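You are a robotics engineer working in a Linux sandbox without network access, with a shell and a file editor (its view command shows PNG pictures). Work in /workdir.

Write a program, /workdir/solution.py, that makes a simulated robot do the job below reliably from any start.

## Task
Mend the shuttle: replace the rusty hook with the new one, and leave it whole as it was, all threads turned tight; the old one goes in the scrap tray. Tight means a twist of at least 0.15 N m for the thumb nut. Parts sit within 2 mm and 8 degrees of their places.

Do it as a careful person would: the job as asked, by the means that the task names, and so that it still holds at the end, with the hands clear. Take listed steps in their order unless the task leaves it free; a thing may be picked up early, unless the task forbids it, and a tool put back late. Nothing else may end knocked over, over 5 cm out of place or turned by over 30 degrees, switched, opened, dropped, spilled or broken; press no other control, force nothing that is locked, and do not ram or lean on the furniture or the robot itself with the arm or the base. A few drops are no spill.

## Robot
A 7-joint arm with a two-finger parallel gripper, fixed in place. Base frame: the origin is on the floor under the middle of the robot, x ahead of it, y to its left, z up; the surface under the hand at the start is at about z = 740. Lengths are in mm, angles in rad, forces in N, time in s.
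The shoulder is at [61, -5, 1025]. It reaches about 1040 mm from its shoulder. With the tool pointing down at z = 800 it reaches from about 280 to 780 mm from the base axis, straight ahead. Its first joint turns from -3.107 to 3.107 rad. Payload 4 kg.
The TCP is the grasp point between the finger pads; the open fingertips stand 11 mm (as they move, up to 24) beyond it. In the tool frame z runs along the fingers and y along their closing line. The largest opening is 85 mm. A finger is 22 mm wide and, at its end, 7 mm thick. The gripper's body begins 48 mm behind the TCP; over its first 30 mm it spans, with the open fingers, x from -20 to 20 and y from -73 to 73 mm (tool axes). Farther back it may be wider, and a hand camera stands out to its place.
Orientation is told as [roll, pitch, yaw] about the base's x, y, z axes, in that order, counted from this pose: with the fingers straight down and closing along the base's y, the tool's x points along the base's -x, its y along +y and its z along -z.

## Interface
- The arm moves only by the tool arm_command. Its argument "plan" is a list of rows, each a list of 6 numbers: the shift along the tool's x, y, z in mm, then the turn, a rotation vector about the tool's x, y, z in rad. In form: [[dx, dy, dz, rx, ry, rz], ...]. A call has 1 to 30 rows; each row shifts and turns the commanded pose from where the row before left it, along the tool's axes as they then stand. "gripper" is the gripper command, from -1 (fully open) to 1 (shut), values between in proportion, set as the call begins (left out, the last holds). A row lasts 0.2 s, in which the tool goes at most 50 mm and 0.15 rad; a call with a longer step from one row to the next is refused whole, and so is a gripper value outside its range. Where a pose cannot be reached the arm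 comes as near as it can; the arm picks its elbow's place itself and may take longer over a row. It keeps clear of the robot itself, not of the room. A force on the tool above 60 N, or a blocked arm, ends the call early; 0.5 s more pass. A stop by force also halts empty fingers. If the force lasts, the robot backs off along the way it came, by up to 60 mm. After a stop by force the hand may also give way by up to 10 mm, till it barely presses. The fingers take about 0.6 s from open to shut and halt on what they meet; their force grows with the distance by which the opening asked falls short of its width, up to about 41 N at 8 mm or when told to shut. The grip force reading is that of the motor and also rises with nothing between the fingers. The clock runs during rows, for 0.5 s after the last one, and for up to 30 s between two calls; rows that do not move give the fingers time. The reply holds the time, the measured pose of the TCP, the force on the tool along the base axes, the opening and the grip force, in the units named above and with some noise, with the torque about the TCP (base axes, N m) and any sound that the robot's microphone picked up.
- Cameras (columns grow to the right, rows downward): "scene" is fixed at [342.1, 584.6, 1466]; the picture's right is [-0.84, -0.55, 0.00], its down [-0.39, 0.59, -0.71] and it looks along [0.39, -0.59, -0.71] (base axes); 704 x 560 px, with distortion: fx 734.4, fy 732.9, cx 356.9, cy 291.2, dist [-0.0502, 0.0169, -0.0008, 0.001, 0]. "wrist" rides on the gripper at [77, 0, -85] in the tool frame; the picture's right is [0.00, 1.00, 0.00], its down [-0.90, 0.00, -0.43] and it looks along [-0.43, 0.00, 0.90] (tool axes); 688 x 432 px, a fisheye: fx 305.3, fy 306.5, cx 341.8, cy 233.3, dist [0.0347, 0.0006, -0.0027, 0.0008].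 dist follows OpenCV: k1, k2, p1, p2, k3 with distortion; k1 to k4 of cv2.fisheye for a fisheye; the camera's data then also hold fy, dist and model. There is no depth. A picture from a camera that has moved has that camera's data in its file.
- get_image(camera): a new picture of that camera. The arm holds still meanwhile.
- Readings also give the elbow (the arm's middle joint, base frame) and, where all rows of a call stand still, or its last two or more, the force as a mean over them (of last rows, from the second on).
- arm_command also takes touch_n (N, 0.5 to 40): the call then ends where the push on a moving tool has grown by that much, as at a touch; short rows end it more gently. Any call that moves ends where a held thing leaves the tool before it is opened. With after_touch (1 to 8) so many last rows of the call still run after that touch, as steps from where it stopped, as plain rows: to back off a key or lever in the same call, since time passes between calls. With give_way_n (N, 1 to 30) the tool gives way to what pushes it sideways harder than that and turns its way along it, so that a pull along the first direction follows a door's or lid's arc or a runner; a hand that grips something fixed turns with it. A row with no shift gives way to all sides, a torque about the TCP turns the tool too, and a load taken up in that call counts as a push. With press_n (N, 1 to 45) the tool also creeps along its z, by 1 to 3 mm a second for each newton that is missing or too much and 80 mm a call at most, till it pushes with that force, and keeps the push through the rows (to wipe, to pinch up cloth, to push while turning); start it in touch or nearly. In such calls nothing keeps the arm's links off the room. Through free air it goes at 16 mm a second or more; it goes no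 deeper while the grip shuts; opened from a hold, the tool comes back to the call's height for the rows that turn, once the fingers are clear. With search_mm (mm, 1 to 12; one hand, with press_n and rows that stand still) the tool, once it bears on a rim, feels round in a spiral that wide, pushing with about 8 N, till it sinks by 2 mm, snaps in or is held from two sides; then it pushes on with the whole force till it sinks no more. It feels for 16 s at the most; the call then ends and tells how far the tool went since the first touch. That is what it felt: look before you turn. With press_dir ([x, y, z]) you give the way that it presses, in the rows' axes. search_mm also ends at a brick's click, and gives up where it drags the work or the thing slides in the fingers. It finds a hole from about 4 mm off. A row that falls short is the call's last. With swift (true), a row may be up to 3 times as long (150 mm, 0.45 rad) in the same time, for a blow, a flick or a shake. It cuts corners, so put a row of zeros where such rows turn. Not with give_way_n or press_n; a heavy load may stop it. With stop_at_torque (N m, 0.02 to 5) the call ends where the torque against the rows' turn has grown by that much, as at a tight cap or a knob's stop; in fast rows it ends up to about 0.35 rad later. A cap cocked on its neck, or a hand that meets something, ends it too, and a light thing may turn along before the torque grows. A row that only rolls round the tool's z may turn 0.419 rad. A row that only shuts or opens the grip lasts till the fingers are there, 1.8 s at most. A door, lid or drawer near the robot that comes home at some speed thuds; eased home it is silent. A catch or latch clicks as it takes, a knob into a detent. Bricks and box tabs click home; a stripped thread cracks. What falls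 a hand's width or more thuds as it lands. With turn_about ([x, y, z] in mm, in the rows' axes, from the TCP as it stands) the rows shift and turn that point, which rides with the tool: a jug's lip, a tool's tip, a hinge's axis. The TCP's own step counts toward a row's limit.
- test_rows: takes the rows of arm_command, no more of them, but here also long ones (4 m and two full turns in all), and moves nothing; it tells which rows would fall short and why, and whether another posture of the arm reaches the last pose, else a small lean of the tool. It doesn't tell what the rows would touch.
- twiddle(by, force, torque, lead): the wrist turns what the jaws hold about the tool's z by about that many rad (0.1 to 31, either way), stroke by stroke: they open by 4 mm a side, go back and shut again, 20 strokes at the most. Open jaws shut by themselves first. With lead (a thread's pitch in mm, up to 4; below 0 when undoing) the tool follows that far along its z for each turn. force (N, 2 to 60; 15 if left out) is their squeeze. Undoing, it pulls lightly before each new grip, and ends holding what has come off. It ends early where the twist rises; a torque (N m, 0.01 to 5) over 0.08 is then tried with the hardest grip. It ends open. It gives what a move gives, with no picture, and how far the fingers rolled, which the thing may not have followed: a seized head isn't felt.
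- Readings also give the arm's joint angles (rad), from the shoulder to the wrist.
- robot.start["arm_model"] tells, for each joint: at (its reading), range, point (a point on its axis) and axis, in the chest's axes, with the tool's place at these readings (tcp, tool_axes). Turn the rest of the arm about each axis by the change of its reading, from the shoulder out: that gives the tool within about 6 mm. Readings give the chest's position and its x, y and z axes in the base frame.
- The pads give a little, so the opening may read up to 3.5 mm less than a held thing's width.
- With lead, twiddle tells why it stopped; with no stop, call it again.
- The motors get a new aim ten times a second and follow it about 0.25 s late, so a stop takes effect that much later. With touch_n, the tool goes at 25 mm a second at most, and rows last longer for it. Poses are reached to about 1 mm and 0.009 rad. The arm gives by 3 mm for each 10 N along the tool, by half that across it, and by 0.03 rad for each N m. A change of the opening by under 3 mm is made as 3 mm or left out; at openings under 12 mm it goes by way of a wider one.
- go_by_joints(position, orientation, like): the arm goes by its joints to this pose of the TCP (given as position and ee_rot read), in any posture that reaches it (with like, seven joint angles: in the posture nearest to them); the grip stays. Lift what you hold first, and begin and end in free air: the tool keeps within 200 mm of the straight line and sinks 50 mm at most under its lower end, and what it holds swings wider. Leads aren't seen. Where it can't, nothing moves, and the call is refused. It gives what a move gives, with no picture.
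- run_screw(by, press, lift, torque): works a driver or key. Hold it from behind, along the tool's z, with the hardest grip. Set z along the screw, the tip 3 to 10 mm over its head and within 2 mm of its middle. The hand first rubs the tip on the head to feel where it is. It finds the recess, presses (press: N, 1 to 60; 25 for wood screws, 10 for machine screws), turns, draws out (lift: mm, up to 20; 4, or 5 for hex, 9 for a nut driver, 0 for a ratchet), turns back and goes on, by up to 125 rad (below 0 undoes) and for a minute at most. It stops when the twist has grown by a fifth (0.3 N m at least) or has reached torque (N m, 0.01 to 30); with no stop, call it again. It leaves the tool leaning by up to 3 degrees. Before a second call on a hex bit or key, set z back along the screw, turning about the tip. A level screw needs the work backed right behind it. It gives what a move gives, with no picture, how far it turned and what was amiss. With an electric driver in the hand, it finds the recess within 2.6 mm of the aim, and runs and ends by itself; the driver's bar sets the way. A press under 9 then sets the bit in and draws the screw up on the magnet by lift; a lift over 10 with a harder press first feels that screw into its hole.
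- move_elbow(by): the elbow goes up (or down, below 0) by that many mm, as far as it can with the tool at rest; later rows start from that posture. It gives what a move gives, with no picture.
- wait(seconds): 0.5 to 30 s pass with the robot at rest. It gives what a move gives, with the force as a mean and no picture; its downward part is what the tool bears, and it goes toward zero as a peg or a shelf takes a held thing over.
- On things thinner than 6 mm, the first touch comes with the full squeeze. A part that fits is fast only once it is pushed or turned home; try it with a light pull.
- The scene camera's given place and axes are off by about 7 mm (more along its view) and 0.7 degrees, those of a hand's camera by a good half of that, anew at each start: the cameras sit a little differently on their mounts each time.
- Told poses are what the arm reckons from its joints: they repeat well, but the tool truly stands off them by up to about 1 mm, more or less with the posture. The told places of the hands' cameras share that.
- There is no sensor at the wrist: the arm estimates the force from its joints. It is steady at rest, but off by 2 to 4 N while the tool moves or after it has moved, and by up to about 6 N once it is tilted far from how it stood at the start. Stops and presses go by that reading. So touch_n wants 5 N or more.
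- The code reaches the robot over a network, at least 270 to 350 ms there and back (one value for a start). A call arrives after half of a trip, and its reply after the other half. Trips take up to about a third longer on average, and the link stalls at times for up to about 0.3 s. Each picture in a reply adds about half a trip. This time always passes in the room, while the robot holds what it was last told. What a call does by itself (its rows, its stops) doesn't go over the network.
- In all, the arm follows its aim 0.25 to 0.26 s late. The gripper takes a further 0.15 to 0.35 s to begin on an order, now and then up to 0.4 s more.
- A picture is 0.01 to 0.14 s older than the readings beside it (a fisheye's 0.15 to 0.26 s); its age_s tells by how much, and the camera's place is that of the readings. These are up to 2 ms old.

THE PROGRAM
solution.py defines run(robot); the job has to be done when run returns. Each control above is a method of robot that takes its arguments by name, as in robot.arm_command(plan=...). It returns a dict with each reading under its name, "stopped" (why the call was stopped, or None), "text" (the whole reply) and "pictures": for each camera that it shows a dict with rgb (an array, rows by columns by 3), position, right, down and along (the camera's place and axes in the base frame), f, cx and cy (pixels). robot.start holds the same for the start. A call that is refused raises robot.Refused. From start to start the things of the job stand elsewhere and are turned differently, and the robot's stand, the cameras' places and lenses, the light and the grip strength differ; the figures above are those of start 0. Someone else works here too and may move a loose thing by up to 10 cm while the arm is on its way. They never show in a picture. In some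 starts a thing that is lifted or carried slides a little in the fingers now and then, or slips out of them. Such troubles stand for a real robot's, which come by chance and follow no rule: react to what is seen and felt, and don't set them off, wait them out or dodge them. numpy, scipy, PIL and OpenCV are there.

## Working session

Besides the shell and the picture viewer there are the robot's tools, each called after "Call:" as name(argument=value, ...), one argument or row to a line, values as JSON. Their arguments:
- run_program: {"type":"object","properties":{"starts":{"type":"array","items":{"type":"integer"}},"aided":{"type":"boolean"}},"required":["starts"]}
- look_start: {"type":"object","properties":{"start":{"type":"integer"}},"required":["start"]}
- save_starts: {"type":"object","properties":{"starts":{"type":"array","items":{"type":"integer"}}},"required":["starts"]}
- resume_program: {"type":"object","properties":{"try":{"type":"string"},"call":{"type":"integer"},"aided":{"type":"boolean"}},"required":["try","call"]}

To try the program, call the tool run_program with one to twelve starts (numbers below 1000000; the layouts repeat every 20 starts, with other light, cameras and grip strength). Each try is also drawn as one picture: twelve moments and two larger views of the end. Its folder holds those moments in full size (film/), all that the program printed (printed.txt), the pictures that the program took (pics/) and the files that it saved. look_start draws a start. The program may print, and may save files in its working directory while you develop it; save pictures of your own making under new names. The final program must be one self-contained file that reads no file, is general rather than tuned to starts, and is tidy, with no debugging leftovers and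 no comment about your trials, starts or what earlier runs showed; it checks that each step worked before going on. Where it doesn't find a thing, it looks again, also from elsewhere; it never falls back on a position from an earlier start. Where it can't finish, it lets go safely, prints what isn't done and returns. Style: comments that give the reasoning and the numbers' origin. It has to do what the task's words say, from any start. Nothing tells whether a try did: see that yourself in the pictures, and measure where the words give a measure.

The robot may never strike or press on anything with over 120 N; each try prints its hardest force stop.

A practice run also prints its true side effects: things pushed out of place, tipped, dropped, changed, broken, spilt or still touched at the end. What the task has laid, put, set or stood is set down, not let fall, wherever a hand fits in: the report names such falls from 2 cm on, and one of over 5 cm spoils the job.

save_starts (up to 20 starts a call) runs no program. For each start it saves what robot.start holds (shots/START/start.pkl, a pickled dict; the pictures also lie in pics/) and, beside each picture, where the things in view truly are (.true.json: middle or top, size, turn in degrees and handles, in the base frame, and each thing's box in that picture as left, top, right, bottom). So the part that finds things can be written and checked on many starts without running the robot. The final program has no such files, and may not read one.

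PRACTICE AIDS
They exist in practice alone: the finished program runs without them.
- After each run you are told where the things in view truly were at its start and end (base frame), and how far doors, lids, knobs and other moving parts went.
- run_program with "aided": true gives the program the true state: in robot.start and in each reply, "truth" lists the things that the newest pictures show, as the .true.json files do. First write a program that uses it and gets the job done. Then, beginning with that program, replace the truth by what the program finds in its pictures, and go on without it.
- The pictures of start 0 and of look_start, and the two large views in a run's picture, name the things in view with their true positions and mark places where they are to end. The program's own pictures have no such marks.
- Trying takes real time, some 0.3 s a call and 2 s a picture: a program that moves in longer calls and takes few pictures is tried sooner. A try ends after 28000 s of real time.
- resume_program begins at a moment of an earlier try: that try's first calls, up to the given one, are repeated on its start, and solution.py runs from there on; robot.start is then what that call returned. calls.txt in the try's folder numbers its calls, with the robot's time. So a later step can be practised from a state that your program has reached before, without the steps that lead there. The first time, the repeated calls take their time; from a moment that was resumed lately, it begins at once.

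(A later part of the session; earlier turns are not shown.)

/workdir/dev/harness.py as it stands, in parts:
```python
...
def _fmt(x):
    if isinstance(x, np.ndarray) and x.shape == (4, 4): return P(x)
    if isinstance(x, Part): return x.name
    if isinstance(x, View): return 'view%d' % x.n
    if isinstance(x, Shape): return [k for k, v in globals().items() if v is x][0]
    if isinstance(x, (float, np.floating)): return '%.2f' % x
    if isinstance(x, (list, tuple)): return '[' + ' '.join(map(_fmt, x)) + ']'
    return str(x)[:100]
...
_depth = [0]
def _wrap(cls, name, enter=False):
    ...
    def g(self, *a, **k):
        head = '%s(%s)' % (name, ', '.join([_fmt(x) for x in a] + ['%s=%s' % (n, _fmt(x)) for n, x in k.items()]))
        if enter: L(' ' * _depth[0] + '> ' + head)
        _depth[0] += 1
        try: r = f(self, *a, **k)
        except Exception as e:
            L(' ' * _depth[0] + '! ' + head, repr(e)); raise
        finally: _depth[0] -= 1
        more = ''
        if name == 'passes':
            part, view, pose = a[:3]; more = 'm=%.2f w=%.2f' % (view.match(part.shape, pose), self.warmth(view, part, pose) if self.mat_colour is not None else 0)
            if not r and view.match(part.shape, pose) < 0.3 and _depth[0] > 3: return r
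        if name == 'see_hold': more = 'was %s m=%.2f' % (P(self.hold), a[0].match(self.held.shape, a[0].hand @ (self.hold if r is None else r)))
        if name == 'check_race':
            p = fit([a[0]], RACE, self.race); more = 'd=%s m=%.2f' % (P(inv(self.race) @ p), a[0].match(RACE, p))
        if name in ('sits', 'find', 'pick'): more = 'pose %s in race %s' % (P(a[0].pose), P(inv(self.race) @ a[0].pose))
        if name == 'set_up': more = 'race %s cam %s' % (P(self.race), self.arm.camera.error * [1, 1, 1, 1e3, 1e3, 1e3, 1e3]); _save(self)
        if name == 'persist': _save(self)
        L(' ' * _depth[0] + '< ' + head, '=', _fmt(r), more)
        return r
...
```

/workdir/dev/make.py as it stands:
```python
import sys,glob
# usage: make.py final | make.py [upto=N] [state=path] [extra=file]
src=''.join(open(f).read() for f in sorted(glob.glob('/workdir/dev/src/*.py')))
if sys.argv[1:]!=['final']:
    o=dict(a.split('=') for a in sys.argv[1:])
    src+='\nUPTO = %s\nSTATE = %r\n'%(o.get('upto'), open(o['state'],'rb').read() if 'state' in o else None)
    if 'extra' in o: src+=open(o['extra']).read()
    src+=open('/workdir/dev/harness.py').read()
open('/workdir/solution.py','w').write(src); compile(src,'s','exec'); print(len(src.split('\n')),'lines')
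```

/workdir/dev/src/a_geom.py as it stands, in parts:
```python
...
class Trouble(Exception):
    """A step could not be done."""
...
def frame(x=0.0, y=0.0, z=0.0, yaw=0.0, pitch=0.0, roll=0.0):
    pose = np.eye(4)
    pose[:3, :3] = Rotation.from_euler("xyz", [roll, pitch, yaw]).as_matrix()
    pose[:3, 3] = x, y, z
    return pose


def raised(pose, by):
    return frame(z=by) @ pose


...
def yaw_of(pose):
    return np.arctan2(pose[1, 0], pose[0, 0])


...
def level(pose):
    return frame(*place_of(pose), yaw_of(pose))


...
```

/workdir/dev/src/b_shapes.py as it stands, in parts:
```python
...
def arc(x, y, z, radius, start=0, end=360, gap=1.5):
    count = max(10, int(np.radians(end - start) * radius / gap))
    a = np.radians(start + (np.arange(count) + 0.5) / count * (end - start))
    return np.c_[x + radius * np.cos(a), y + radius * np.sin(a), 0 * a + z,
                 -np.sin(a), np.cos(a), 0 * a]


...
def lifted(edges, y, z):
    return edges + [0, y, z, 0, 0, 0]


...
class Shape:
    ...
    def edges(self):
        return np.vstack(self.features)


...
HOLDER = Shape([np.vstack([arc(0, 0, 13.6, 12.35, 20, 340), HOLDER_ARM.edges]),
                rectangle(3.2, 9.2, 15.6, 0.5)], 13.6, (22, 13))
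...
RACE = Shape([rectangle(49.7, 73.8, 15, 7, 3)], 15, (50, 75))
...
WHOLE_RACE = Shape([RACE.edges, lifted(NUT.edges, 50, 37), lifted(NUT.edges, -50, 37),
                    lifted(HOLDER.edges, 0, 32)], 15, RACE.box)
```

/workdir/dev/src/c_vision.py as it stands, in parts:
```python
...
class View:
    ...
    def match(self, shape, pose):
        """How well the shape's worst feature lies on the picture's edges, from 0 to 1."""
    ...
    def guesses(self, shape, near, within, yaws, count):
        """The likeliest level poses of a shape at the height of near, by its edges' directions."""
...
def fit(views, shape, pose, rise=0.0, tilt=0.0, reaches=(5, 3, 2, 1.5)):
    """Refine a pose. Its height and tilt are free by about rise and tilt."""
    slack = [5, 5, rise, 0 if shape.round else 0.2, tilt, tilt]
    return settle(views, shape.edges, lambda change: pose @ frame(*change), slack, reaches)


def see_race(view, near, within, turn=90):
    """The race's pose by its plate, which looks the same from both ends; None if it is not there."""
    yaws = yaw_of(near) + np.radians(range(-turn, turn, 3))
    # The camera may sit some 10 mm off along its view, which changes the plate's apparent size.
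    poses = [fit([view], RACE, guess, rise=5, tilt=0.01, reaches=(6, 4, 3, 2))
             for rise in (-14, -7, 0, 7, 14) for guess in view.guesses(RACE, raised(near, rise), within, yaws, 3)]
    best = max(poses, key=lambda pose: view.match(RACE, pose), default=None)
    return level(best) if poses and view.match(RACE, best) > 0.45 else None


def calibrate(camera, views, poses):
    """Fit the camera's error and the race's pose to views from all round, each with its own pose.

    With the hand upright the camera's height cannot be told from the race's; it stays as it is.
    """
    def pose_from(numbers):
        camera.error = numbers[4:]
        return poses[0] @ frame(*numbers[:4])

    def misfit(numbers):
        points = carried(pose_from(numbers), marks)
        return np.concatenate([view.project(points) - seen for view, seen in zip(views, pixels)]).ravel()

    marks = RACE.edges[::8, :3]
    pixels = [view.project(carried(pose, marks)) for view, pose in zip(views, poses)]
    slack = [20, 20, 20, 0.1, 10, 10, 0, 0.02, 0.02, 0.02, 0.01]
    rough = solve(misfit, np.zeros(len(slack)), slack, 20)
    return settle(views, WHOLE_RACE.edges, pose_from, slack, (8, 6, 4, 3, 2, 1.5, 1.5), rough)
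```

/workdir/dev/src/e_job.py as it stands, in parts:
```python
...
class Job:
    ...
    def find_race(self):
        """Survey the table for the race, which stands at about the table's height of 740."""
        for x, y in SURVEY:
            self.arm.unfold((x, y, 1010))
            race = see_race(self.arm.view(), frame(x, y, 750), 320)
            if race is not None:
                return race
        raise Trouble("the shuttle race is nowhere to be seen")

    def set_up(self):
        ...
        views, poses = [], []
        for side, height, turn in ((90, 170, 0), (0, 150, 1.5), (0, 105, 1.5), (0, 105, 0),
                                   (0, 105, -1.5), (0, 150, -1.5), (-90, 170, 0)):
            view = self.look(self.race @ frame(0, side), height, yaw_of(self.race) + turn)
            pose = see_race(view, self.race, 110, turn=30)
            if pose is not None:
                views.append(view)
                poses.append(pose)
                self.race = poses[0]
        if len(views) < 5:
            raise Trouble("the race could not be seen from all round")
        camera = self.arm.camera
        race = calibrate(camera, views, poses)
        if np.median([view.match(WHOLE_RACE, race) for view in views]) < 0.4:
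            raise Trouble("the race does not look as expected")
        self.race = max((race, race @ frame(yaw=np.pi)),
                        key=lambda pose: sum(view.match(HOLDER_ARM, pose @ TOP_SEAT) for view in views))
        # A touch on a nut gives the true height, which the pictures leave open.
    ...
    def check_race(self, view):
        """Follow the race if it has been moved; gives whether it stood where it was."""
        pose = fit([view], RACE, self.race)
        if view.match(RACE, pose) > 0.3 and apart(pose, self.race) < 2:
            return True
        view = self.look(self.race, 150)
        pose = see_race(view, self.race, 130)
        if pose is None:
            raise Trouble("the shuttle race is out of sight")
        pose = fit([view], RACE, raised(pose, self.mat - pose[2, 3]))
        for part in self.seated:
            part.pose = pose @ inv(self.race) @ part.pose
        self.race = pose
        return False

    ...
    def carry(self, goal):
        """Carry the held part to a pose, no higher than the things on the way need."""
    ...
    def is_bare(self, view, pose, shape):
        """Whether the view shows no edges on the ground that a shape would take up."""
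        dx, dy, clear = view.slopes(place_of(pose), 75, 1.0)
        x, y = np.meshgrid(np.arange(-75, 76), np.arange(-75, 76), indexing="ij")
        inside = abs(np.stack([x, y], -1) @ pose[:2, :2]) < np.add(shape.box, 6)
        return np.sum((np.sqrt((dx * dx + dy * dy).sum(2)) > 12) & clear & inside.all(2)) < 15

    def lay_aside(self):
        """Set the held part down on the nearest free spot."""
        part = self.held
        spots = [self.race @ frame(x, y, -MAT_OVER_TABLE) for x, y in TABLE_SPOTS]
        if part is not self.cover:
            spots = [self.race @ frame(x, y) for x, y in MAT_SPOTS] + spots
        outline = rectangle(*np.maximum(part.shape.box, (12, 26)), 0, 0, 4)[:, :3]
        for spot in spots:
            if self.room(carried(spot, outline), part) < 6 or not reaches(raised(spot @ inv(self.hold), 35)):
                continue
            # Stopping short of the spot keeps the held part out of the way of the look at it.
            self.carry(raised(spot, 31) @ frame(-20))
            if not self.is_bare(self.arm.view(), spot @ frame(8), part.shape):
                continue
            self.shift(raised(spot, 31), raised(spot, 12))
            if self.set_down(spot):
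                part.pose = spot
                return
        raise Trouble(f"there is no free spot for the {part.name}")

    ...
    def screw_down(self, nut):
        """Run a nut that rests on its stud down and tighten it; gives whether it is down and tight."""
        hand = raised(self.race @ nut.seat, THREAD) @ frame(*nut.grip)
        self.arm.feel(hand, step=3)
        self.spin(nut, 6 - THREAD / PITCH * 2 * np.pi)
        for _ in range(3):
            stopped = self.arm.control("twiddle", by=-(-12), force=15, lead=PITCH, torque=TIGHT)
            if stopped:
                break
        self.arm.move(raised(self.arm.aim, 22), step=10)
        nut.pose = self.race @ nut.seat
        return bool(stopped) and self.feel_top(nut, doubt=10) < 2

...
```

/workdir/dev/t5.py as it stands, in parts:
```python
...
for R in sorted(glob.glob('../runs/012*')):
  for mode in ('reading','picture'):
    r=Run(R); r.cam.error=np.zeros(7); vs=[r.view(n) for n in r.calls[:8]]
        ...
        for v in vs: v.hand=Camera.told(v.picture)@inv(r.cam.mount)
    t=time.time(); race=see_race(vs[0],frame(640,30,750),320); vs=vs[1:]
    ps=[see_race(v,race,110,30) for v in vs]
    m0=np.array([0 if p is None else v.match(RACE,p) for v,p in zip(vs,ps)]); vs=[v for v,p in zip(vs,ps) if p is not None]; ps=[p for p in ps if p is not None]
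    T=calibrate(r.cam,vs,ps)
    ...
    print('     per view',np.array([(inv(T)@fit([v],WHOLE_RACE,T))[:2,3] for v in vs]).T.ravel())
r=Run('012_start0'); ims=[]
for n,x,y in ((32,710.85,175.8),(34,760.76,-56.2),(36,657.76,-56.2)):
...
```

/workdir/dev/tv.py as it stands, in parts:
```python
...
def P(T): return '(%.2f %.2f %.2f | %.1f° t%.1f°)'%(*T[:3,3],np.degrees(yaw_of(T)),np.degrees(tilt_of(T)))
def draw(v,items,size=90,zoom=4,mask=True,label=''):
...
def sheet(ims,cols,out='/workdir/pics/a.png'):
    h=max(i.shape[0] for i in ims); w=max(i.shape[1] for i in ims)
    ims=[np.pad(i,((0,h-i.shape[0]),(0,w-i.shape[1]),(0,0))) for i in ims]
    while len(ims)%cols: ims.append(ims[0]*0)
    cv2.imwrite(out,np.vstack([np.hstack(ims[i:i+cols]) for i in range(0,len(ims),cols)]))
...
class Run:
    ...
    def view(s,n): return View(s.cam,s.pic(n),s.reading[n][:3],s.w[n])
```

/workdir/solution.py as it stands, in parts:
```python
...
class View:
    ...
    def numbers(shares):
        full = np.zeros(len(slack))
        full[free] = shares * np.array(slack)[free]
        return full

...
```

```bash
cd /workdir/dev && python3 - <<'EOF'
s=open('src/c_vision.py').read()
a=s.index('def see_race('); b=s.index('def calibrate(')
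s=s[:a]+'''def see_race(view, near, within, turn=90):
    """The whole race's pose, either way round, in a view whose camera may be some 10 mm off."""
    yaws = yaw_of(near) + np.radians(range(-turn, turn, 3))
    poses = [fit([view], WHOLE_RACE, guess, rise=10, tilt=0.02, reaches=(10, 7, 5, 3, 2))
             for rise in (-14, -7, 0, 7, 14)
             for guess in view.guesses(RACE, raised(near, rise), within, yaws, 3)]
    best = max(poses, key=lambda pose: view.match(WHOLE_RACE, pose), default=None)
    return best if poses and view.match(WHOLE_RACE, best) > 0.35 else None


'''+s[b:]
s=s.replace("return poses[0] @ frame(*numbers[:4])","return level(poses[0]) @ frame(*numbers[:4])").replace("marks = RACE.edges[::8, :3]","marks = WHOLE_RACE.edges[::8, :3]")
open('src/c_vision.py','w').write(s)
s=open('src/b_shapes.py').read()
s=s.replace("lifted(HOLDER.edges, 0, 32)], 15","arc(0, 0, 45.6, 12.35)], 15")
open('src/b_shapes.py','w').write(s)
s=open('src/e_job.py').read()
s=s.replace("                return race\n","                return level(race)\n").replace("self.race = poses[0]\n        if len","self.race = level(poses[0])\n        if len")
s=s.replace('''        pose = see_race(view, self.race, 130)
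        if pose is None:
            raise Trouble("the shuttle race is out of sight")
        pose = fit([view], RACE, raised(pose, self.mat - pose[2, 3]))
''','''        yaws = yaw_of(self.race) + np.radians(range(-90, 90, 3))
        poses = [fit([view], RACE, guess) for guess in view.guesses(RACE, self.race, 130, yaws, 4)]
        pose = max([self.race, *poses], key=lambda pose: view.match(RACE, pose))
        if view.match(RACE, pose) < 0.4:
            raise Trouble("the shuttle race is out of sight")
''')
open('src/e_job.py','w').write(s)
s=open('t5.py').read().replace("v.match(RACE,p)","v.match(WHOLE_RACE,p)").replace("vs=vs[1:]","print(vs[0].match(WHOLE_RACE,race)); race=level(race); vs=vs[1:]").replace("('reading','picture')","('reading',)")
open('t5.py','w').write(s)
EOF
python3 t5.py
```

```text
0.8202646349017334
_start0 reading (713.60 55.22 755.24 | -0.0° t0.0°) (708.40 55.48 755.32 | 0.0° t0.0°) [-4.22  0.76  0.    0.68 -1.83  0.88  1.02] [0.79 0.74 0.76 0.72 0.75 0.76 0.73] [0.78 0.7  0.72 0.62 0.74 0.71 0.67] 6.0 [np.float64(6.6), np.float64(0.0)]
     per view [ 0.01  0.16  0.01 -0.1  -0.   -0.06  0.02  0.22 -0.09  0.03  0.13  0.08 -0.27 -0.04]
0.6515569782948195
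_start1 reading (610.48 -46.80 756.57 | -0.5° t0.0°) (608.48 -45.36 756.24 | -0.0° t0.0°) [-0.28  2.44  0.    7.05  4.35 -0.51  1.15] [0.7  0.77 0.77 0.56 0.76 0.8  0.75] [0.68 0.65 0.72 0.53 0.72 0.77 0.73] 5.9 [np.float64(6.7), np.float64(0.1)]
     per view [ 0.07 -0.07  0.04 -0.25  0.01  0.05  0.1  -0.01 -0.03  0.07 -0.08 -0.   -0.02 -0.02]Traceback (most recent call last):
  File "/workdir/dev/t5.py", line 7, in <module>
    t=time.time(); race=see_race(vs[0],frame(640,30,750),320); print(vs[0].match(WHOLE_RACE,race)); race=level(race); vs=vs[1:]
                                                                     ~~~~~~~~~~~^^^^^^^^^^^^^^^^^
  File "<string>", line 258, in match
  File "<string>", line 235, in trace
  File "<string>", line 61, in carried
TypeError: 'NoneType' object is not subscriptable
```

View /workdir/pics/a.png

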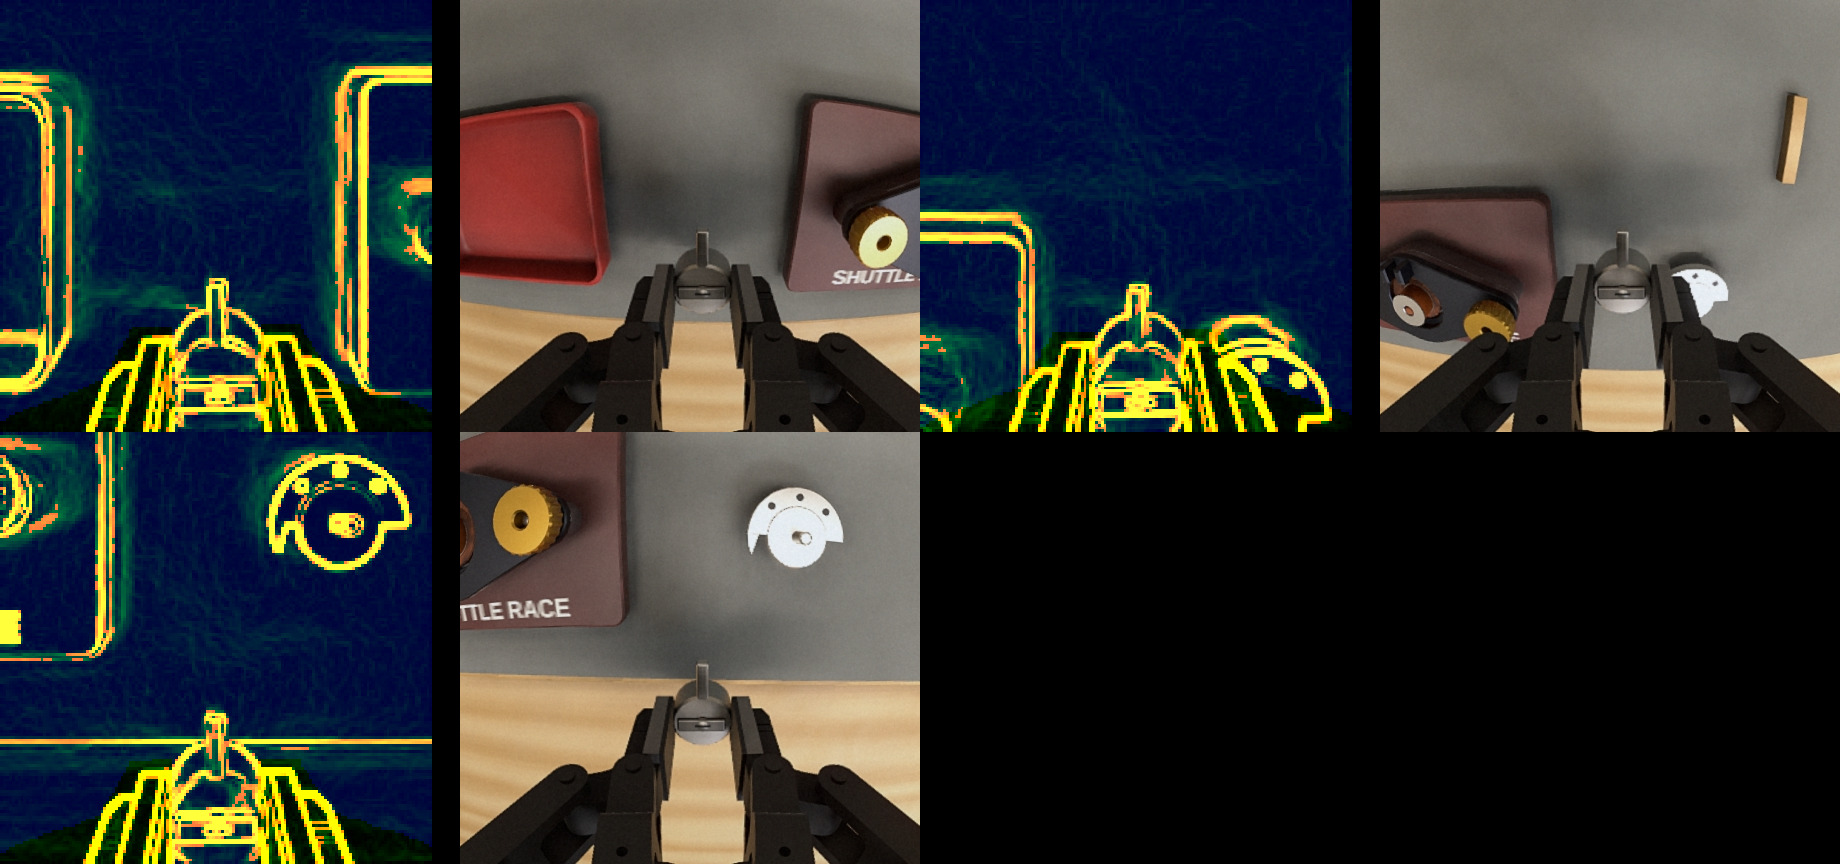

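```bash
cd /workdir/dev && cat >> tv.py <<'EOF'
def feats(v,sh,T): return np.array([v.match(Shape([e],0,0),T) for e in sh.features])
EOF
cat > t6.py <<'EOF'
exec(open('/workdir/dev/tv.py').read())
r=Run('012_start10'); r.cam.error=np.zeros(7); v=r.view(2); near=frame(640,30,750)
yaws=np.radians(range(-90,90,3)); ims=[]
for rise in (-14,-7,0,7,14):
    for g in v.guesses(RACE,raised(near,rise),320,yaws,3):
        T=fit([v],WHOLE_RACE,g,rise=10,tilt=0.02,reaches=(10,7,5,3,2)); 
        if abs(g[0,3]-760)<30: print(P(g),P(T),feats(v,WHOLE_RACE,T)); ims.append(draw(v,[(WHOLE_RACE,T)],size=180,zoom=2.5))
sheet(ims[:4],4)
EOF
python3 t6.py
```

```text
(765.82 193.38 736.00 | 0.0° t0.0°) (770.24 213.91 704.92 | -0.1° t1.3°) [0.86 0.06 0.   0.  ]
(765.82 176.48 736.00 | 0.0° t0.0°) (769.73 193.37 709.61 | 0.2° t2.7°) [0.63 0.07 0.09 0.  ]
(763.95 208.41 736.00 | 0.0° t0.0°) (770.60 217.60 702.18 | -0.3° t3.4°) [0.87 0.02 0.   0.  ]
(763.95 187.75 743.00 | 0.0° t0.0°) (769.72 207.47 710.48 | 0.2° t2.6°) [0.66 0.12 0.   0.  ]
(763.95 -31.97 743.00 | 0.0° t0.0°) (763.27 -39.74 744.71 | 1.2° t2.6°) [0.55 0.8  0.21 0.4 ]
(765.82 172.73 743.00 | 0.0° t0.0°) (769.81 189.98 715.79 | 0.4° t1.7°) [0.63 0.1  0.1  0.  ]
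(762.07 -41.36 750.00 | 0.0° t0.0°) (764.50 -41.68 754.69 | 0.0° t4.7°) [0.34 0.92 0.86 0.85]
(763.95 183.99 750.00 | 0.0° t0.0°) (769.75 205.73 713.30 | 0.1° t2.3°) [0.65 0.12 0.   0.  ]
(762.07 -24.46 750.00 | 0.0° t0.0°) (764.65 -26.42 739.45 | 0.2° t1.1°) [0.5  0.14 0.1  0.01]
(760.19 -41.36 757.00 | 0.0° t0.0°) (764.10 -41.66 754.76 | 0.0° t4.2°) [0.31 0.92 0.88 0.86]
(760.19 -24.46 757.00 | 0.0° t0.0°) (764.60 -26.36 739.61 | 0.3° t1.1°) [0.49 0.13 0.1  0.01]
(758.31 -39.49 764.00 | 0.0° t0.0°) (764.27 -41.63 754.84 | 0.0° t4.4°) [0.32 0.92 0.88 0.86]
```

View /workdir/pics/a.png

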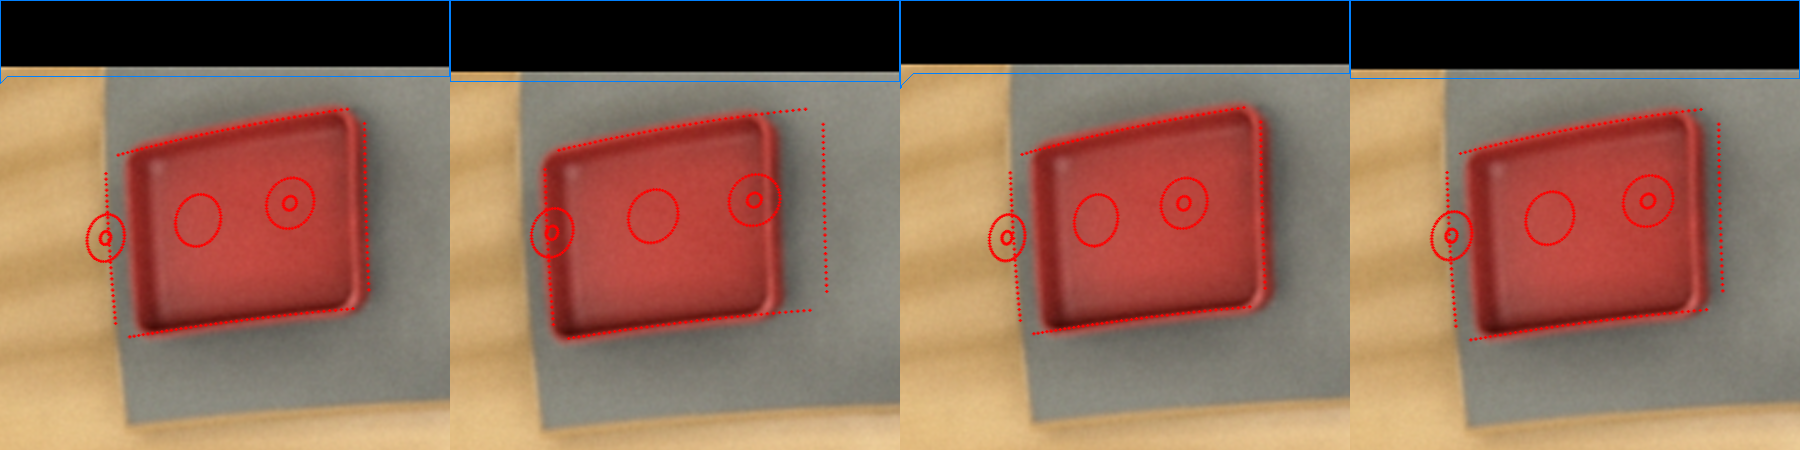

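```bash
cd /workdir/dev && python3 - <<'EOF'
s=open('src/c_vision.py').read()
s=s.replace("rise=10, tilt=0.02, reaches=(10, 7, 5, 3, 2))","rise=10, reaches=(10, 7, 5, 3, 2))").replace("view.match(WHOLE_RACE, best) > 0.35","view.match(WHOLE_RACE, best) > 0.25").replace("return level(poses[0]) @","return poses[0] @")
open('src/c_vision.py','w').write(s)
s=open('src/e_job.py').read()
s=s.replace("return level(race)\n","return race\n").replace("self.race = level(poses[0])","self.race = poses[0]")
s=s.replace("self.carry(raised(spot, 31) @ frame(-20))","self.carry(raised(spot, 31) @ frame(-20 - part.shape.box[0]))").replace("spot @ frame(8), part.shape","spot, part.shape")
s=s.replace("np.sqrt((dx * dx + dy * dy).sum(2)) > 12)","np.sqrt((dx * dx + dy * dy).sum(2)) > 15)")
s=s.replace("by=-(-12)","by=12")
open('src/e_job.py','w').write(s)
s=open('t5.py').read(); s=s[:s.index("r=Run('012_start0')")]; open('t5.py','w').write(s)
s=open('harness.py').read().replace("    if isinstance(x, Part): return x.name\n","    if isinstance(x, Part): return x.name\n    if callable(x): return x.__name__\n").replace("view.match(part.shape, pose) < 0.3 and _depth[0] > 3","view.match(part.shape, pose) < 0.35 and k.get('need') is None and len(a) > 3")
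open('harness.py','w').write(s)
EOF
python3 t5.py; python3 make.py upto=6
```

```text
0.71701467985659
_start0 reading (712.33 54.70 756.65 | 0.1° t0.0°) (708.41 55.47 755.27 | 0.0° t0.0°) [-4.21  0.77  0.    0.69 -1.91  0.85  1.21] [0.77 0.71 0.72 0.68 0.75 0.74 0.69] [0.78 0.7  0.71 0.63 0.74 0.71 0.67] 7.2 [np.float64(6.6), np.float64(0.0)]
     per view [ 0.    0.15  0.   -0.13 -0.   -0.06  0.01  0.22 -0.09  0.03  0.13  0.07 -0.26 -0.03]
0.6481237027173717
_start1 reading (610.32 -46.76 756.69 | -0.5° t0.0°) (608.48 -45.36 756.20 | -0.1° t0.0°) [-0.3   2.43  0.    7.    4.19 -0.45  1.35] [0.7  0.67 0.77 0.56 0.73 0.77 0.75] [0.69 0.66 0.73 0.53 0.72 0.76 0.72] 7.1 [np.float64(6.7), np.float64(0.1)]
     per view [ 0.07 -0.07  0.04 -0.27 -0.    0.05  0.11 -0.01 -0.04  0.06 -0.07  0.01 -0.02 -0.02]
0.7465570283363632
start10 reading (760.39 -41.45 754.73 | -0.1° t0.0°) (757.94 -44.79 755.59 | 0.0° t0.0°) [-2.98 -5.75  0.    2.35 -0.93  6.54 -3.4 ] [0.62 0.66 0.59 0.59 0.76 0.71 0.68] [0.57 0.64 0.62 0.56 0.75 0.6  0.6 ] 7.1 [np.float64(6.1), np.float64(0.0)]
     per view [-0.09  0.17 -0.02  0.14 -0.1   0.28 -0.21  0.29 -0.01  0.02  0.1   0.13 -0.52 -0.13]
0.8530389710090547
_start2 reading (650.83 152.16 741.74 | 0.1° t0.0°) (657.88 155.38 742.90 | -0.1° t0.0°) [ 7.12  1.25  0.   -4.31  1.82  6.61 -0.21] [0.65 0.75 0.84 0.62 0.65 0.74 0.79] [0.64 0.77 0.75 0.53 0.62 0.71 0.79] 6.8 [np.float64(6.4), np.float64(0.1)]
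     per view [ 0.04 -0.09  0.11 -0.17 -0.08  0.06  0.05  0.11 -0.11  0.05  0.23  0.03 -0.18 -0.08]
1074 lines
```

Call:
run_program(
  starts=[0,1,2,10],
  aided=true,
)

```text
start 0: the program ran to its end; ended at 509 s after 220 calls; force stops 0; side effects: none; picture: runs/013_start0/film.png
truly, at the start (base frame, mm): new hook middle [704.0, -95.0, 770.0], turned -90.0 degrees; race cover middle [708.0, 55.0, 792.0], turned -90.0 degrees; bobbin holder middle [715.0, 55.0, 793.0], turned -90.0 degrees; thumb nut middle [708.0, 105.0, 797.0], turned -90.0 degrees; thumb nut middle [708.0, 5.0, 797.0], turned -90.0 degrees; rusty hook middle [712.0, 55.0, 788.0], turned -90.0 degrees; scrap top [710.0, 280.0, 757.0], turned -90.0 degrees; shuttle race middle [708.0, 55.0, 776.0], turned -90.0 degrees
truly, at the end (base frame, mm): new hook middle [704.0, -95.0, 770.0], turned -90.0 degrees; shuttle bobbin middle [650.0, -149.0, 759.0], turned -90.0 degrees; race cover middle [570.0, -94.0, 748.0], turned -90.0 degrees; bobbin holder middle [711.0, 175.0, 761.0], turned -89.0 degrees; thumb nut middle [651.0, 176.0, 760.0], turned -158.0 degrees; thumb nut middle [650.0, -57.0, 760.0], turned -161.0 degrees; rusty hook middle [703.0, 276.0, 766.0], turned -90.0 degrees; scrap top [710.0, 280.0, 757.0], turned -90.0 degrees; scrap tray middle [710.0, 280.0, 764.0], turned -90.0 degrees; shuttle race middle [708.0, 55.0, 776.0], turned -90.0 degrees; shuttle repair board middle [770.0, 55.0, 750.0], turned -90.0 degrees
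The shuttle is mended.

start 1: the program ran to its end; ended at 111 s after 57 calls; force stops 0; side effects: none; picture: runs/013_start1/film.png
truly, at the start (base frame, mm): new hook middle [604.0, -195.0, 770.0], turned -90.0 degrees; race cover middle [608.0, -45.0, 792.0], turned -90.0 degrees; bobbin holder middle [615.0, -45.0, 793.0], turned -90.0 degrees; thumb nut middle [608.0, 5.0, 797.0], turned -90.0 degrees; thumb nut middle [608.0, -95.0, 797.0], turned -90.0 degrees; rusty hook middle [612.0, -45.0, 788.0], turned -90.0 degrees; scrap top [610.0, 180.0, 757.0], turned -90.0 degrees; shuttle race middle [608.0, -45.0, 776.0], turned -90.0 degrees; shuttle repair board middle [670.0, -45.0, 750.0], turned -90.0 degrees; scrap tray middle [610.0, 180.0, 764.0], turned -90.0 degrees
truly, at the end (base frame, mm): new hook middle [604.0, -195.0, 770.0], turned -90.0 degrees; race cover middle [608.0, -45.0, 792.0], turned -90.0 degrees; bobbin holder middle [615.0, -45.0, 793.0], turned -90.0 degrees; thumb nut middle [608.0, 5.0, 797.0], turned -90.0 degrees; thumb nut middle [608.0, -95.0, 797.0], turned -90.0 degrees; rusty hook middle [612.0, -45.0, 788.0], turned -90.0 degrees; scrap top [610.0, 180.0, 757.0], turned -90.0 degrees; shuttle race middle [608.0, -45.0, 776.0], turned -90.0 degrees; shuttle repair board middle [670.0, -45.0, 750.0], turned -90.0 degrees; scrap tray middle [610.0, 180.0, 764.0], turned -90.0 degrees; shuttle leaflet middle [936.0, -64.0, 873.0], turned -89.0 degrees
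Stopped: the bobbin holder could not be gripped. Not done: take off the bobbin holder; take off the thumb nut; take off the thumb nut; take off the race cover; take off the bobbin; lay the rusty hook in the scrap tray.

start 2: the program ran to its end; ended at 494 s after 220 calls; force stops 0; side effects: none; picture: runs/013_start2/film.png
truly, at the start (base frame, mm): new hook middle [654.0, 5.0, 770.0], turned -90.0 degrees; race cover middle [658.0, 155.0, 792.0], turned -90.0 degrees; bobbin holder middle [665.0, 155.0, 793.0], turned -90.0 degrees; thumb nut middle [658.0, 205.0, 797.0], turned -90.0 degrees; thumb nut middle [658.0, 105.0, 797.0], turned -90.0 degrees; rusty hook middle [662.0, 155.0, 788.0], turned -90.0 degrees; scrap top [660.0, 380.0, 757.0], turned -90.0 degrees
truly, at the end (base frame, mm): new hook middle [654.0, 5.0, 770.0], turned -90.0 degrees; shuttle bobbin middle [600.0, -51.0, 759.0], turned -93.0 degrees; race cover middle [521.0, 5.0, 748.0], turned -89.0 degrees; bobbin holder middle [660.0, 275.0, 761.0], turned -89.0 degrees; thumb nut middle [601.0, 275.0, 760.0], turned -164.0 degrees; thumb nut middle [600.0, 43.0, 760.0], turned -163.0 degrees; rusty hook middle [654.0, 375.0, 766.0], turned -91.0 degrees; scrap top [660.0, 380.0, 757.0], turned -90.0 degrees; scrap tray middle [660.0, 380.0, 764.0], turned -90.0 degrees; shuttle race middle [658.0, 155.0, 776.0], turned -90.0 degrees; shuttle repair board middle [720.0, 155.0, 750.0], turned -90.0 degrees
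The shuttle is mended.

start 10: the program ran to its end; ended at 535 s after 225 calls; force stops 0; side effects: none; picture: runs/013_start10/film.png
truly, at the start (base frame, mm): new hook middle [754.0, -195.0, 770.0], turned -90.0 degrees; race cover middle [758.0, -45.0, 792.0], turned -90.0 degrees; bobbin holder middle [765.0, -45.0, 793.0], turned -90.0 degrees; thumb nut middle [758.0, 5.0, 797.0], turned -90.0 degrees; thumb nut middle [758.0, -95.0, 797.0], turned -90.0 degrees; rusty hook middle [762.0, -45.0, 788.0], turned -90.0 degrees; scrap top [760.0, 180.0, 757.0], turned -90.0 degrees; shuttle race middle [758.0, -45.0, 776.0], turned -90.0 degrees
truly, at the end (base frame, mm): new hook middle [754.0, -195.0, 770.0], turned -90.0 degrees; shuttle bobbin middle [696.0, -251.0, 759.0], turned -90.0 degrees; race cover middle [620.0, -45.0, 748.0], turned -90.0 degrees; bobbin holder middle [760.0, 75.0, 761.0], turned -90.0 degrees; thumb nut middle [701.0, 75.0, 760.0], turned -161.0 degrees; thumb nut middle [700.0, -158.0, 760.0], turned -101.0 degrees; rusty hook middle [755.0, 177.0, 766.0], turned -90.0 degrees; scrap top [760.0, 180.0, 757.0], turned -90.0 degrees; scrap tray middle [760.0, 180.0, 764.0], turned -90.0 degrees; shuttle race middle [758.0, -45.0, 776.0], turned -90.0 degrees; shuttle repair board middle [820.0, -45.0, 750.0], turned -90.0 degrees
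The shuttle is mended.
```

```bash
cd /workdir; grep -v "truth {}" runs/013_start1/log.txt | sed -n '/SAVED state 0/,$p' | head -24 | cut -c1-200; echo; grep -v "truth" runs/013_start0/log.txt | sed -n '/SAVED state 1/,/SAVED state 2/p' | cut -c1-170 | awk 'NR<32 || NR>50'
```

```text
SAVED state 0 call 20
< set_up() = None race (608.43 -45.33 753.22 -0.0°) cam [-0.37  2.56 -2.83  7.65  3.49 -0.9   1.82]
> persist(take_off, bobbin holder)
 > pick(bobbin holder)
      #21  {'plan': 1, 'gripper': 0.14} t67 (608.30 4.60 842.60 0.0°) F [-0.4, -1.3, 0.1] Mz 0.07 w 36.8 q7 0.13 
  > find(bobbin holder)
      #22  {'plan': 4} t68 (573.30 -45.00 841.70 0.0°) F [0.5, 0.1, 0.7] Mz -0.02 w 36.8 q7 0.23 
      #23 view w=36.8 hand (573.30 -45.00 841.70 0.0°)
   < passes(bobbin holder, view23, (607.98 -45.13 785.22 -0.4°)) = False m=0.49 w=-0.06
   < passes(bobbin holder, view23, (597.36 -49.36 752.79 9.0°), 0.50) = False m=0.46 w=0.01
   < passes(bobbin holder, view23, (594.03 -50.68 742.34 11.6°), 0.50) = False m=0.40 w=0.02
   < passes(bobbin holder, view23, (604.91 -46.09 775.17 1.6°), 0.50) = True m=0.61 w=-0.06
  < find(bobbin holder) = view23 pose (604.91 -46.09 775.17 1.6°) in race (-3.52 -0.76 21.95 1.6°)
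      #24  {'plan': 3} t72 (605.30 -46.60 841.30 1.5°) F [-1.6, 0.6, 1.3] Mz 0.12 w 36.8 q7 0.24 
      #25  {'plan': 3, 'touch_n': 6.0} t73 (604.90 -45.70 828.20 1.5°) F [-0.8, -0.1, 2.0] Mz 0.15 w 36.8 q7 0.24 
  < feel((604.91 -46.09 828.67 1.6°), step=5) = -0.47 
      #26 view w=36.8 hand (604.90 -45.70 828.20 1.5°)
      #27  {'plan': 1, 'gripper': 0.14} t75 (604.90 -45.70 828.60 1.5°) F [-0.8, -0.1, 2.0] Mz 0.15 w 36.8 q7 0.24 
  > find(bobbin holder)
      #28  {'plan': 5} t76 (570.20 -46.10 841.20 0.1°) F [0.1, 0.0, 0.8] Mz 0.04 w 36.8 q7 0.23 
      #29 view w=36.8 hand (570.20 -46.10 841.20 0.2°)
   < passes(bobbin holder, view29, (605.33 -45.99 775.17 0.6°)) = True m=0.58 w=-0.08
  < find(bobbin holder) = view29 pose (605.33 -45.99 775.17 0.6°) in race (-3.10 -0.65 21.95 0.6°)
      #30  {'plan': 4} t79 (605.40 -45.50 841.00 0.7°) F [-1.6, -0.4, 0.4] Mz -0.03 w 36.8 q7 0.22 

SAVED state 1 call 36
< persist(take_off, bobbin holder) = None 
> persist(take_off, thumb nut)
 > pick(thumb nut)
      #37  {'plan': 1, 'gripper': 0.15} t92 (704.30 175.40 805.50 0.9°) F [0.0, -0.2, -0.5] Mz 0.14 w 36.5 q7 -0.18 
  > find(thumb nut)
      #38  {'plan': 7} t95 (672.70 105.50 841.70 -0.2°) F [-0.5, -0.1, 1.8] Mz 0.29 w 36.5 q7 -0.09 
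      #39 view w=36.5 hand (672.70 105.50 841.70 -0.2°)
   < passes(thumb nut, view39, (708.25 105.47 790.12 -0.1°)) = True m=0.68 w=0.82
  < find(thumb nut) = view39 pose (708.25 105.47 790.12 -0.1°) in race (-0.32 49.98 37.00 0.0°)
      #40  {'plan': 4} t97 (708.20 105.90 841.30 -0.2°) F [-0.5, -0.2, 1.7] Mz 0.12 w 36.5 q7 -0.09 
      #41  {'plan': 1, 'touch_n': 6.0} t98 (708.20 105.80 836.50 -0.1°) F [0.5, -0.5, 1.9] Mz 0.09 w 36.5 q7 -0.09 
  < feel((708.25 105.47 837.12 -0.1°), step=5) = -0.62 
      #42 view w=36.5 hand (708.20 105.80 836.50 -0.2° t0.8)
      #43  {'plan': 7, 'touch_n': 6.0} t101 (708.30 105.50 816.20 -0.1°) F [0.3, -0.8, 2.1] Mz 0.16 w 36.5 q7 -0.09 
  < feel((708.25 105.53 817.04 -0.1°), step=3) = -0.84 
      #44  {'plan': 1, 'gripper': 0.65} t103 (707.80 105.60 816.30 -0.2°) F [-2.1, -1.0, 2.3] Mz 0.26 w 23.9 q7 -0.09 
      #45 view w=23.9 hand (707.80 105.60 816.30 -0.2°)
  < see_hold(view45, sure=True) = (0.57 0.04 -26.26 -0.0°) was (0.50 0.00 -26.26 -0.0°) m=0.59
 < pick(thumb nut) = None pose (708.25 105.53 790.04 -0.1°) in race (-0.32 50.04 36.92 0.0°)
 > spin(thumb nut, 43.27)
      #46  {'plan': 1, 'gripper': 0.2} t105 (708.10 105.70 816.30 -0.2°) F [1.0, -1.1, 1.8] Mz 0.33 w 34.4 q7 -0.09 
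      #47  {'plan': 7} t108 (707.80 105.80 816.40 -152.9°) F [0.4, 0.3, 1.0] Mz 0.2 w 34.4 q7 -2.42 
      #48  {'plan': 1, 'gripper': 0.65} t110 (708.70 105.80 816.40 -152.7°) F [0.7, 0.0, 0.6] Mz 0.27 w 23.6 q7 -2.42 
      #49  {'plan': 14, 'stop_at_torque': 1.0} t115 (708.80 105.40 817.50 162.7°) F [3.4, -0.2, -0.4] Mz -0.1 w 23.6 q7 2.29 
      #50  {'plan': 1, 'gripper': 0.2} t117 (708.40 105.60 818.50 162.7°) F [0.5, -0.1, 1.3] Mz -0.21 w 34.4 q7 2.29 
      #51  {'plan': 13} t122 (708.10 106.10 818.40 -126.8°) F [0.5, -1.2, 0.8] Mz 0.24 w 34.4 q7 -1.95 
      #52  {'plan': 1, 'gripper': 0.65} t124 (708.10 105.60 818.20 -126.7°) F [1.6, -0.8, 1.1] Mz 0.17 w 23.6 q7 -1.95 
      #53  {'plan': 14, 'stop_at_torque': 1.0} t129 (708.50 105.60 819.10 -171.5°) F [-1.1, 1.1, -0.7] Mz 0.02 w 23.6 q7 2.65 
      #54  {'plan': 1, 'gripper': 0.2} t131 (708.50 105.70 819.20 -171.6°) F [0.3, 0.0, -0.3] Mz -0.01 w 33.6 q7 2.64 
      #55  {'plan': 14} t136 (708.40 106.30 819.50 -120.7°) F [-1.2, -0.7, 1.7] Mz 0.28 w 33.6 q7 -1.84 
      #75  {'plan': 14} t209 (708.20 106.20 826.50 -120.4°) F [-0.8, -1.0, 0.9] Mz 0.08 w 33.6 q7 -1.88 
      #76  {'plan': 1, 'gripper': 0.65} t211 (708.30 105.60 826.30 -120.2°) F [-0.5, -0.7, 1.3] Mz 0.1 w 23.9 q7 -1.88 
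      #77  {'plan': 12, 'stop_at_torque': 1.0} t216 (708.40 105.70 828.30 153.0°) F [0.6, -0.1, 1.4] Mz 0.05 w 23.9 q7 2.14 
      #78  {'plan': 1, 'gripper': 0.2} t217 (708.40 105.70 827.90 152.8°) F [0.6, 0.2, 1.8] Mz 0.07 w 33.6 q7 2.14 
      #79  {'plan': 6} t220 (708.50 105.60 827.80 30.1°) F [-0.5, -1.4, 1.6] Mz 0.15 w 33.6 q7 0.68 
 < spin(thumb nut, 43.27) = None 
 > pick(thumb nut)
      #80  {'plan': 1, 'gripper': 0.15} t221 (708.40 105.70 827.50 30.4°) F [-0.2, -1.0, 1.9] Mz 0.16 w 36.9 q7 0.69 
  > find(thumb nut)
      #81  {'plan': 7} t224 (673.40 105.60 846.80 -0.3°) F [0.1, -1.9, 1.7] Mz 0.25 w 36.9 q7 0.23 
      #82 view w=36.9 hand (673.40 105.60 846.80 -0.3° t0.7)
   < passes(thumb nut, view82, (707.93 105.93 795.12 -0.1°)) = True m=0.67 w=0.86
  < find(thumb nut) = view82 pose (707.93 105.93 795.12 -0.1°) in race (-0.64 50.44 42.00 0.0°)
      #83  {'plan': 3} t226 (707.50 106.20 845.50 -0.3°) F [-0.3, -0.8, 2.1] Mz 0.29 w 36.9 q7 0.17 
      #84  {'plan': 1, 'touch_n': 6.0} t227 (707.60 106.30 845.60 -0.3°) F [-0.3, -0.7, 2.1] Mz 0.29 w 36.9 q7 0.17 
  < feel((707.93 105.93 842.12 -0.1°), step=5) = 3.48 
      #85 view w=36.9 hand (707.60 106.30 845.60 -0.4° t0.8)
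      #86  {'plan': 7, 'touch_n': 6.0} t229 (707.90 106.20 824.80 -0.3°) F [-0.2, -0.4, 1.9] Mz 0.47 w 36.9 q7 0.18 
  < feel((707.92 105.92 822.07 -0.1°), step=3) = 2.73 
      #87  {'plan': 1, 'gripper': 0.15} t230 (707.90 106.10 825.00 -0.3°) F [-0.2, -0.5, 2.0] Mz 0.47 w 36.9 q7 0.18 
  > find(thumb nut)
      #88  {'plan': 5} t232 (672.90 106.00 844.00 -0.3°) F [2.4, 0.3, 1.6] Mz 0.19 w 36.9 q7 0.23 
      #89 view w=36.9 hand (672.90 106.00 844.00 -0.4°)
   < passes(thumb nut, view89, (708.09 105.88 795.07 -0.1°)) = True m=0.73 w=0.83
  < find(thumb nut) = view89 pose (708.09 105.88 795.07 -0.1°) in race (-0.48 50.40 41.95 0.0°)
      #90  {'plan': 6} t235 (708.10 105.90 844.40 28.2°) F [1.1, -0.9, 1.2] Mz 0.36 w 36.9 q7 0.63 
      #91  {'plan': 1, 'touch_n': 6.0} t236 (708.30 105.70 843.80 28.6°) F [-0.3, -1.3, 1.8] Mz 0.29 w 36.9 q7 0.64 
  < feel((708.09 105.88 842.07 28.5°), step=5) = 1.73 
      #92 view w=36.9 hand (708.30 105.70 843.80 28.6°)
      #93  {'plan': 7, 'touch_n': 6.0} t239 (707.70 106.40 823.50 28.6°) F [-0.3, 0.0, 3.7] Mz 0.07 w 36.9 q7 0.64 
  < feel((708.00 105.82 822.02 28.5°), step=3) = 1.48 
      #94  {'plan': 1, 'gripper': 0.65} t240 (708.10 106.10 824.10 28.6°) F [0.2, 0.2, 4.5] Mz 0.1 w 23.9 q7 0.64 
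      #95 view w=23.9 hand (708.10 106.10 824.10 28.6°)
  < see_hold(view95, sure=True) = (-0.43 0.09 -29.08 0.0°) was (-0.11 0.00 -29.08 0.0°) m=0.74
 < pick(thumb nut) = None pose (708.00 105.82 795.02 -0.1°) in race (-0.57 50.34 41.90 0.0°)
 > lay_aside()
      #96  {'plan': 5, 'touch_n': 6.0} t242 (708.20 106.60 839.70 28.6°) F [-0.2, -0.1, -0.3] Mz 0.04 w 23.9 q7 0.64 
  < feel((708.00 105.82 838.20 28.5°), step=4) = 1.50 
      #97  {'plan': 11} t246 (619.50 175.40 814.60 -0.2°) F [-0.6, -0.6, 2.0] Mz 0.09 w 23.9 q7 0.18 
      #98 view w=23.9 hand (619.50 175.40 814.60 -0.2° t0.9)
  < is_bare(view98, (650.71 175.60 753.12 -0.1°), NUT) = True 
      #99  {'plan': 5} t248 (651.60 175.90 795.10 -0.2°) F [0.0, -0.3, 1.7] Mz 0.05 w 23.9 q7 0.15 
      #100  {'plan': 11, 'touch_n': 6.0} t251 (651.80 175.70 782.30 -0.2°) F [-0.2, -0.1, 2.2] Mz -0.07 w 23.9 q7 0.15 stopped in row 11: the force on the tool changed by
   < feel((651.26 175.57 778.20 -0.1°)) = 4.10 
      #101  {'plan': 1, 'gripper': 0.15} t253 (651.90 175.70 782.30 -0.2°) F [0.3, -0.1, 1.8] Mz -0.07 w 35.9 q7 0.15 
      #102  {'plan': 5} t254 (651.30 175.90 802.00 -0.2°) F [0.5, -0.9, 0.3] Mz 0.11 w 35.9 q7 0.14 
  < set_down((650.71 175.60 753.12 -0.1°)) = True 
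 < lay_aside() = None 
SAVED state 2 call 102
```

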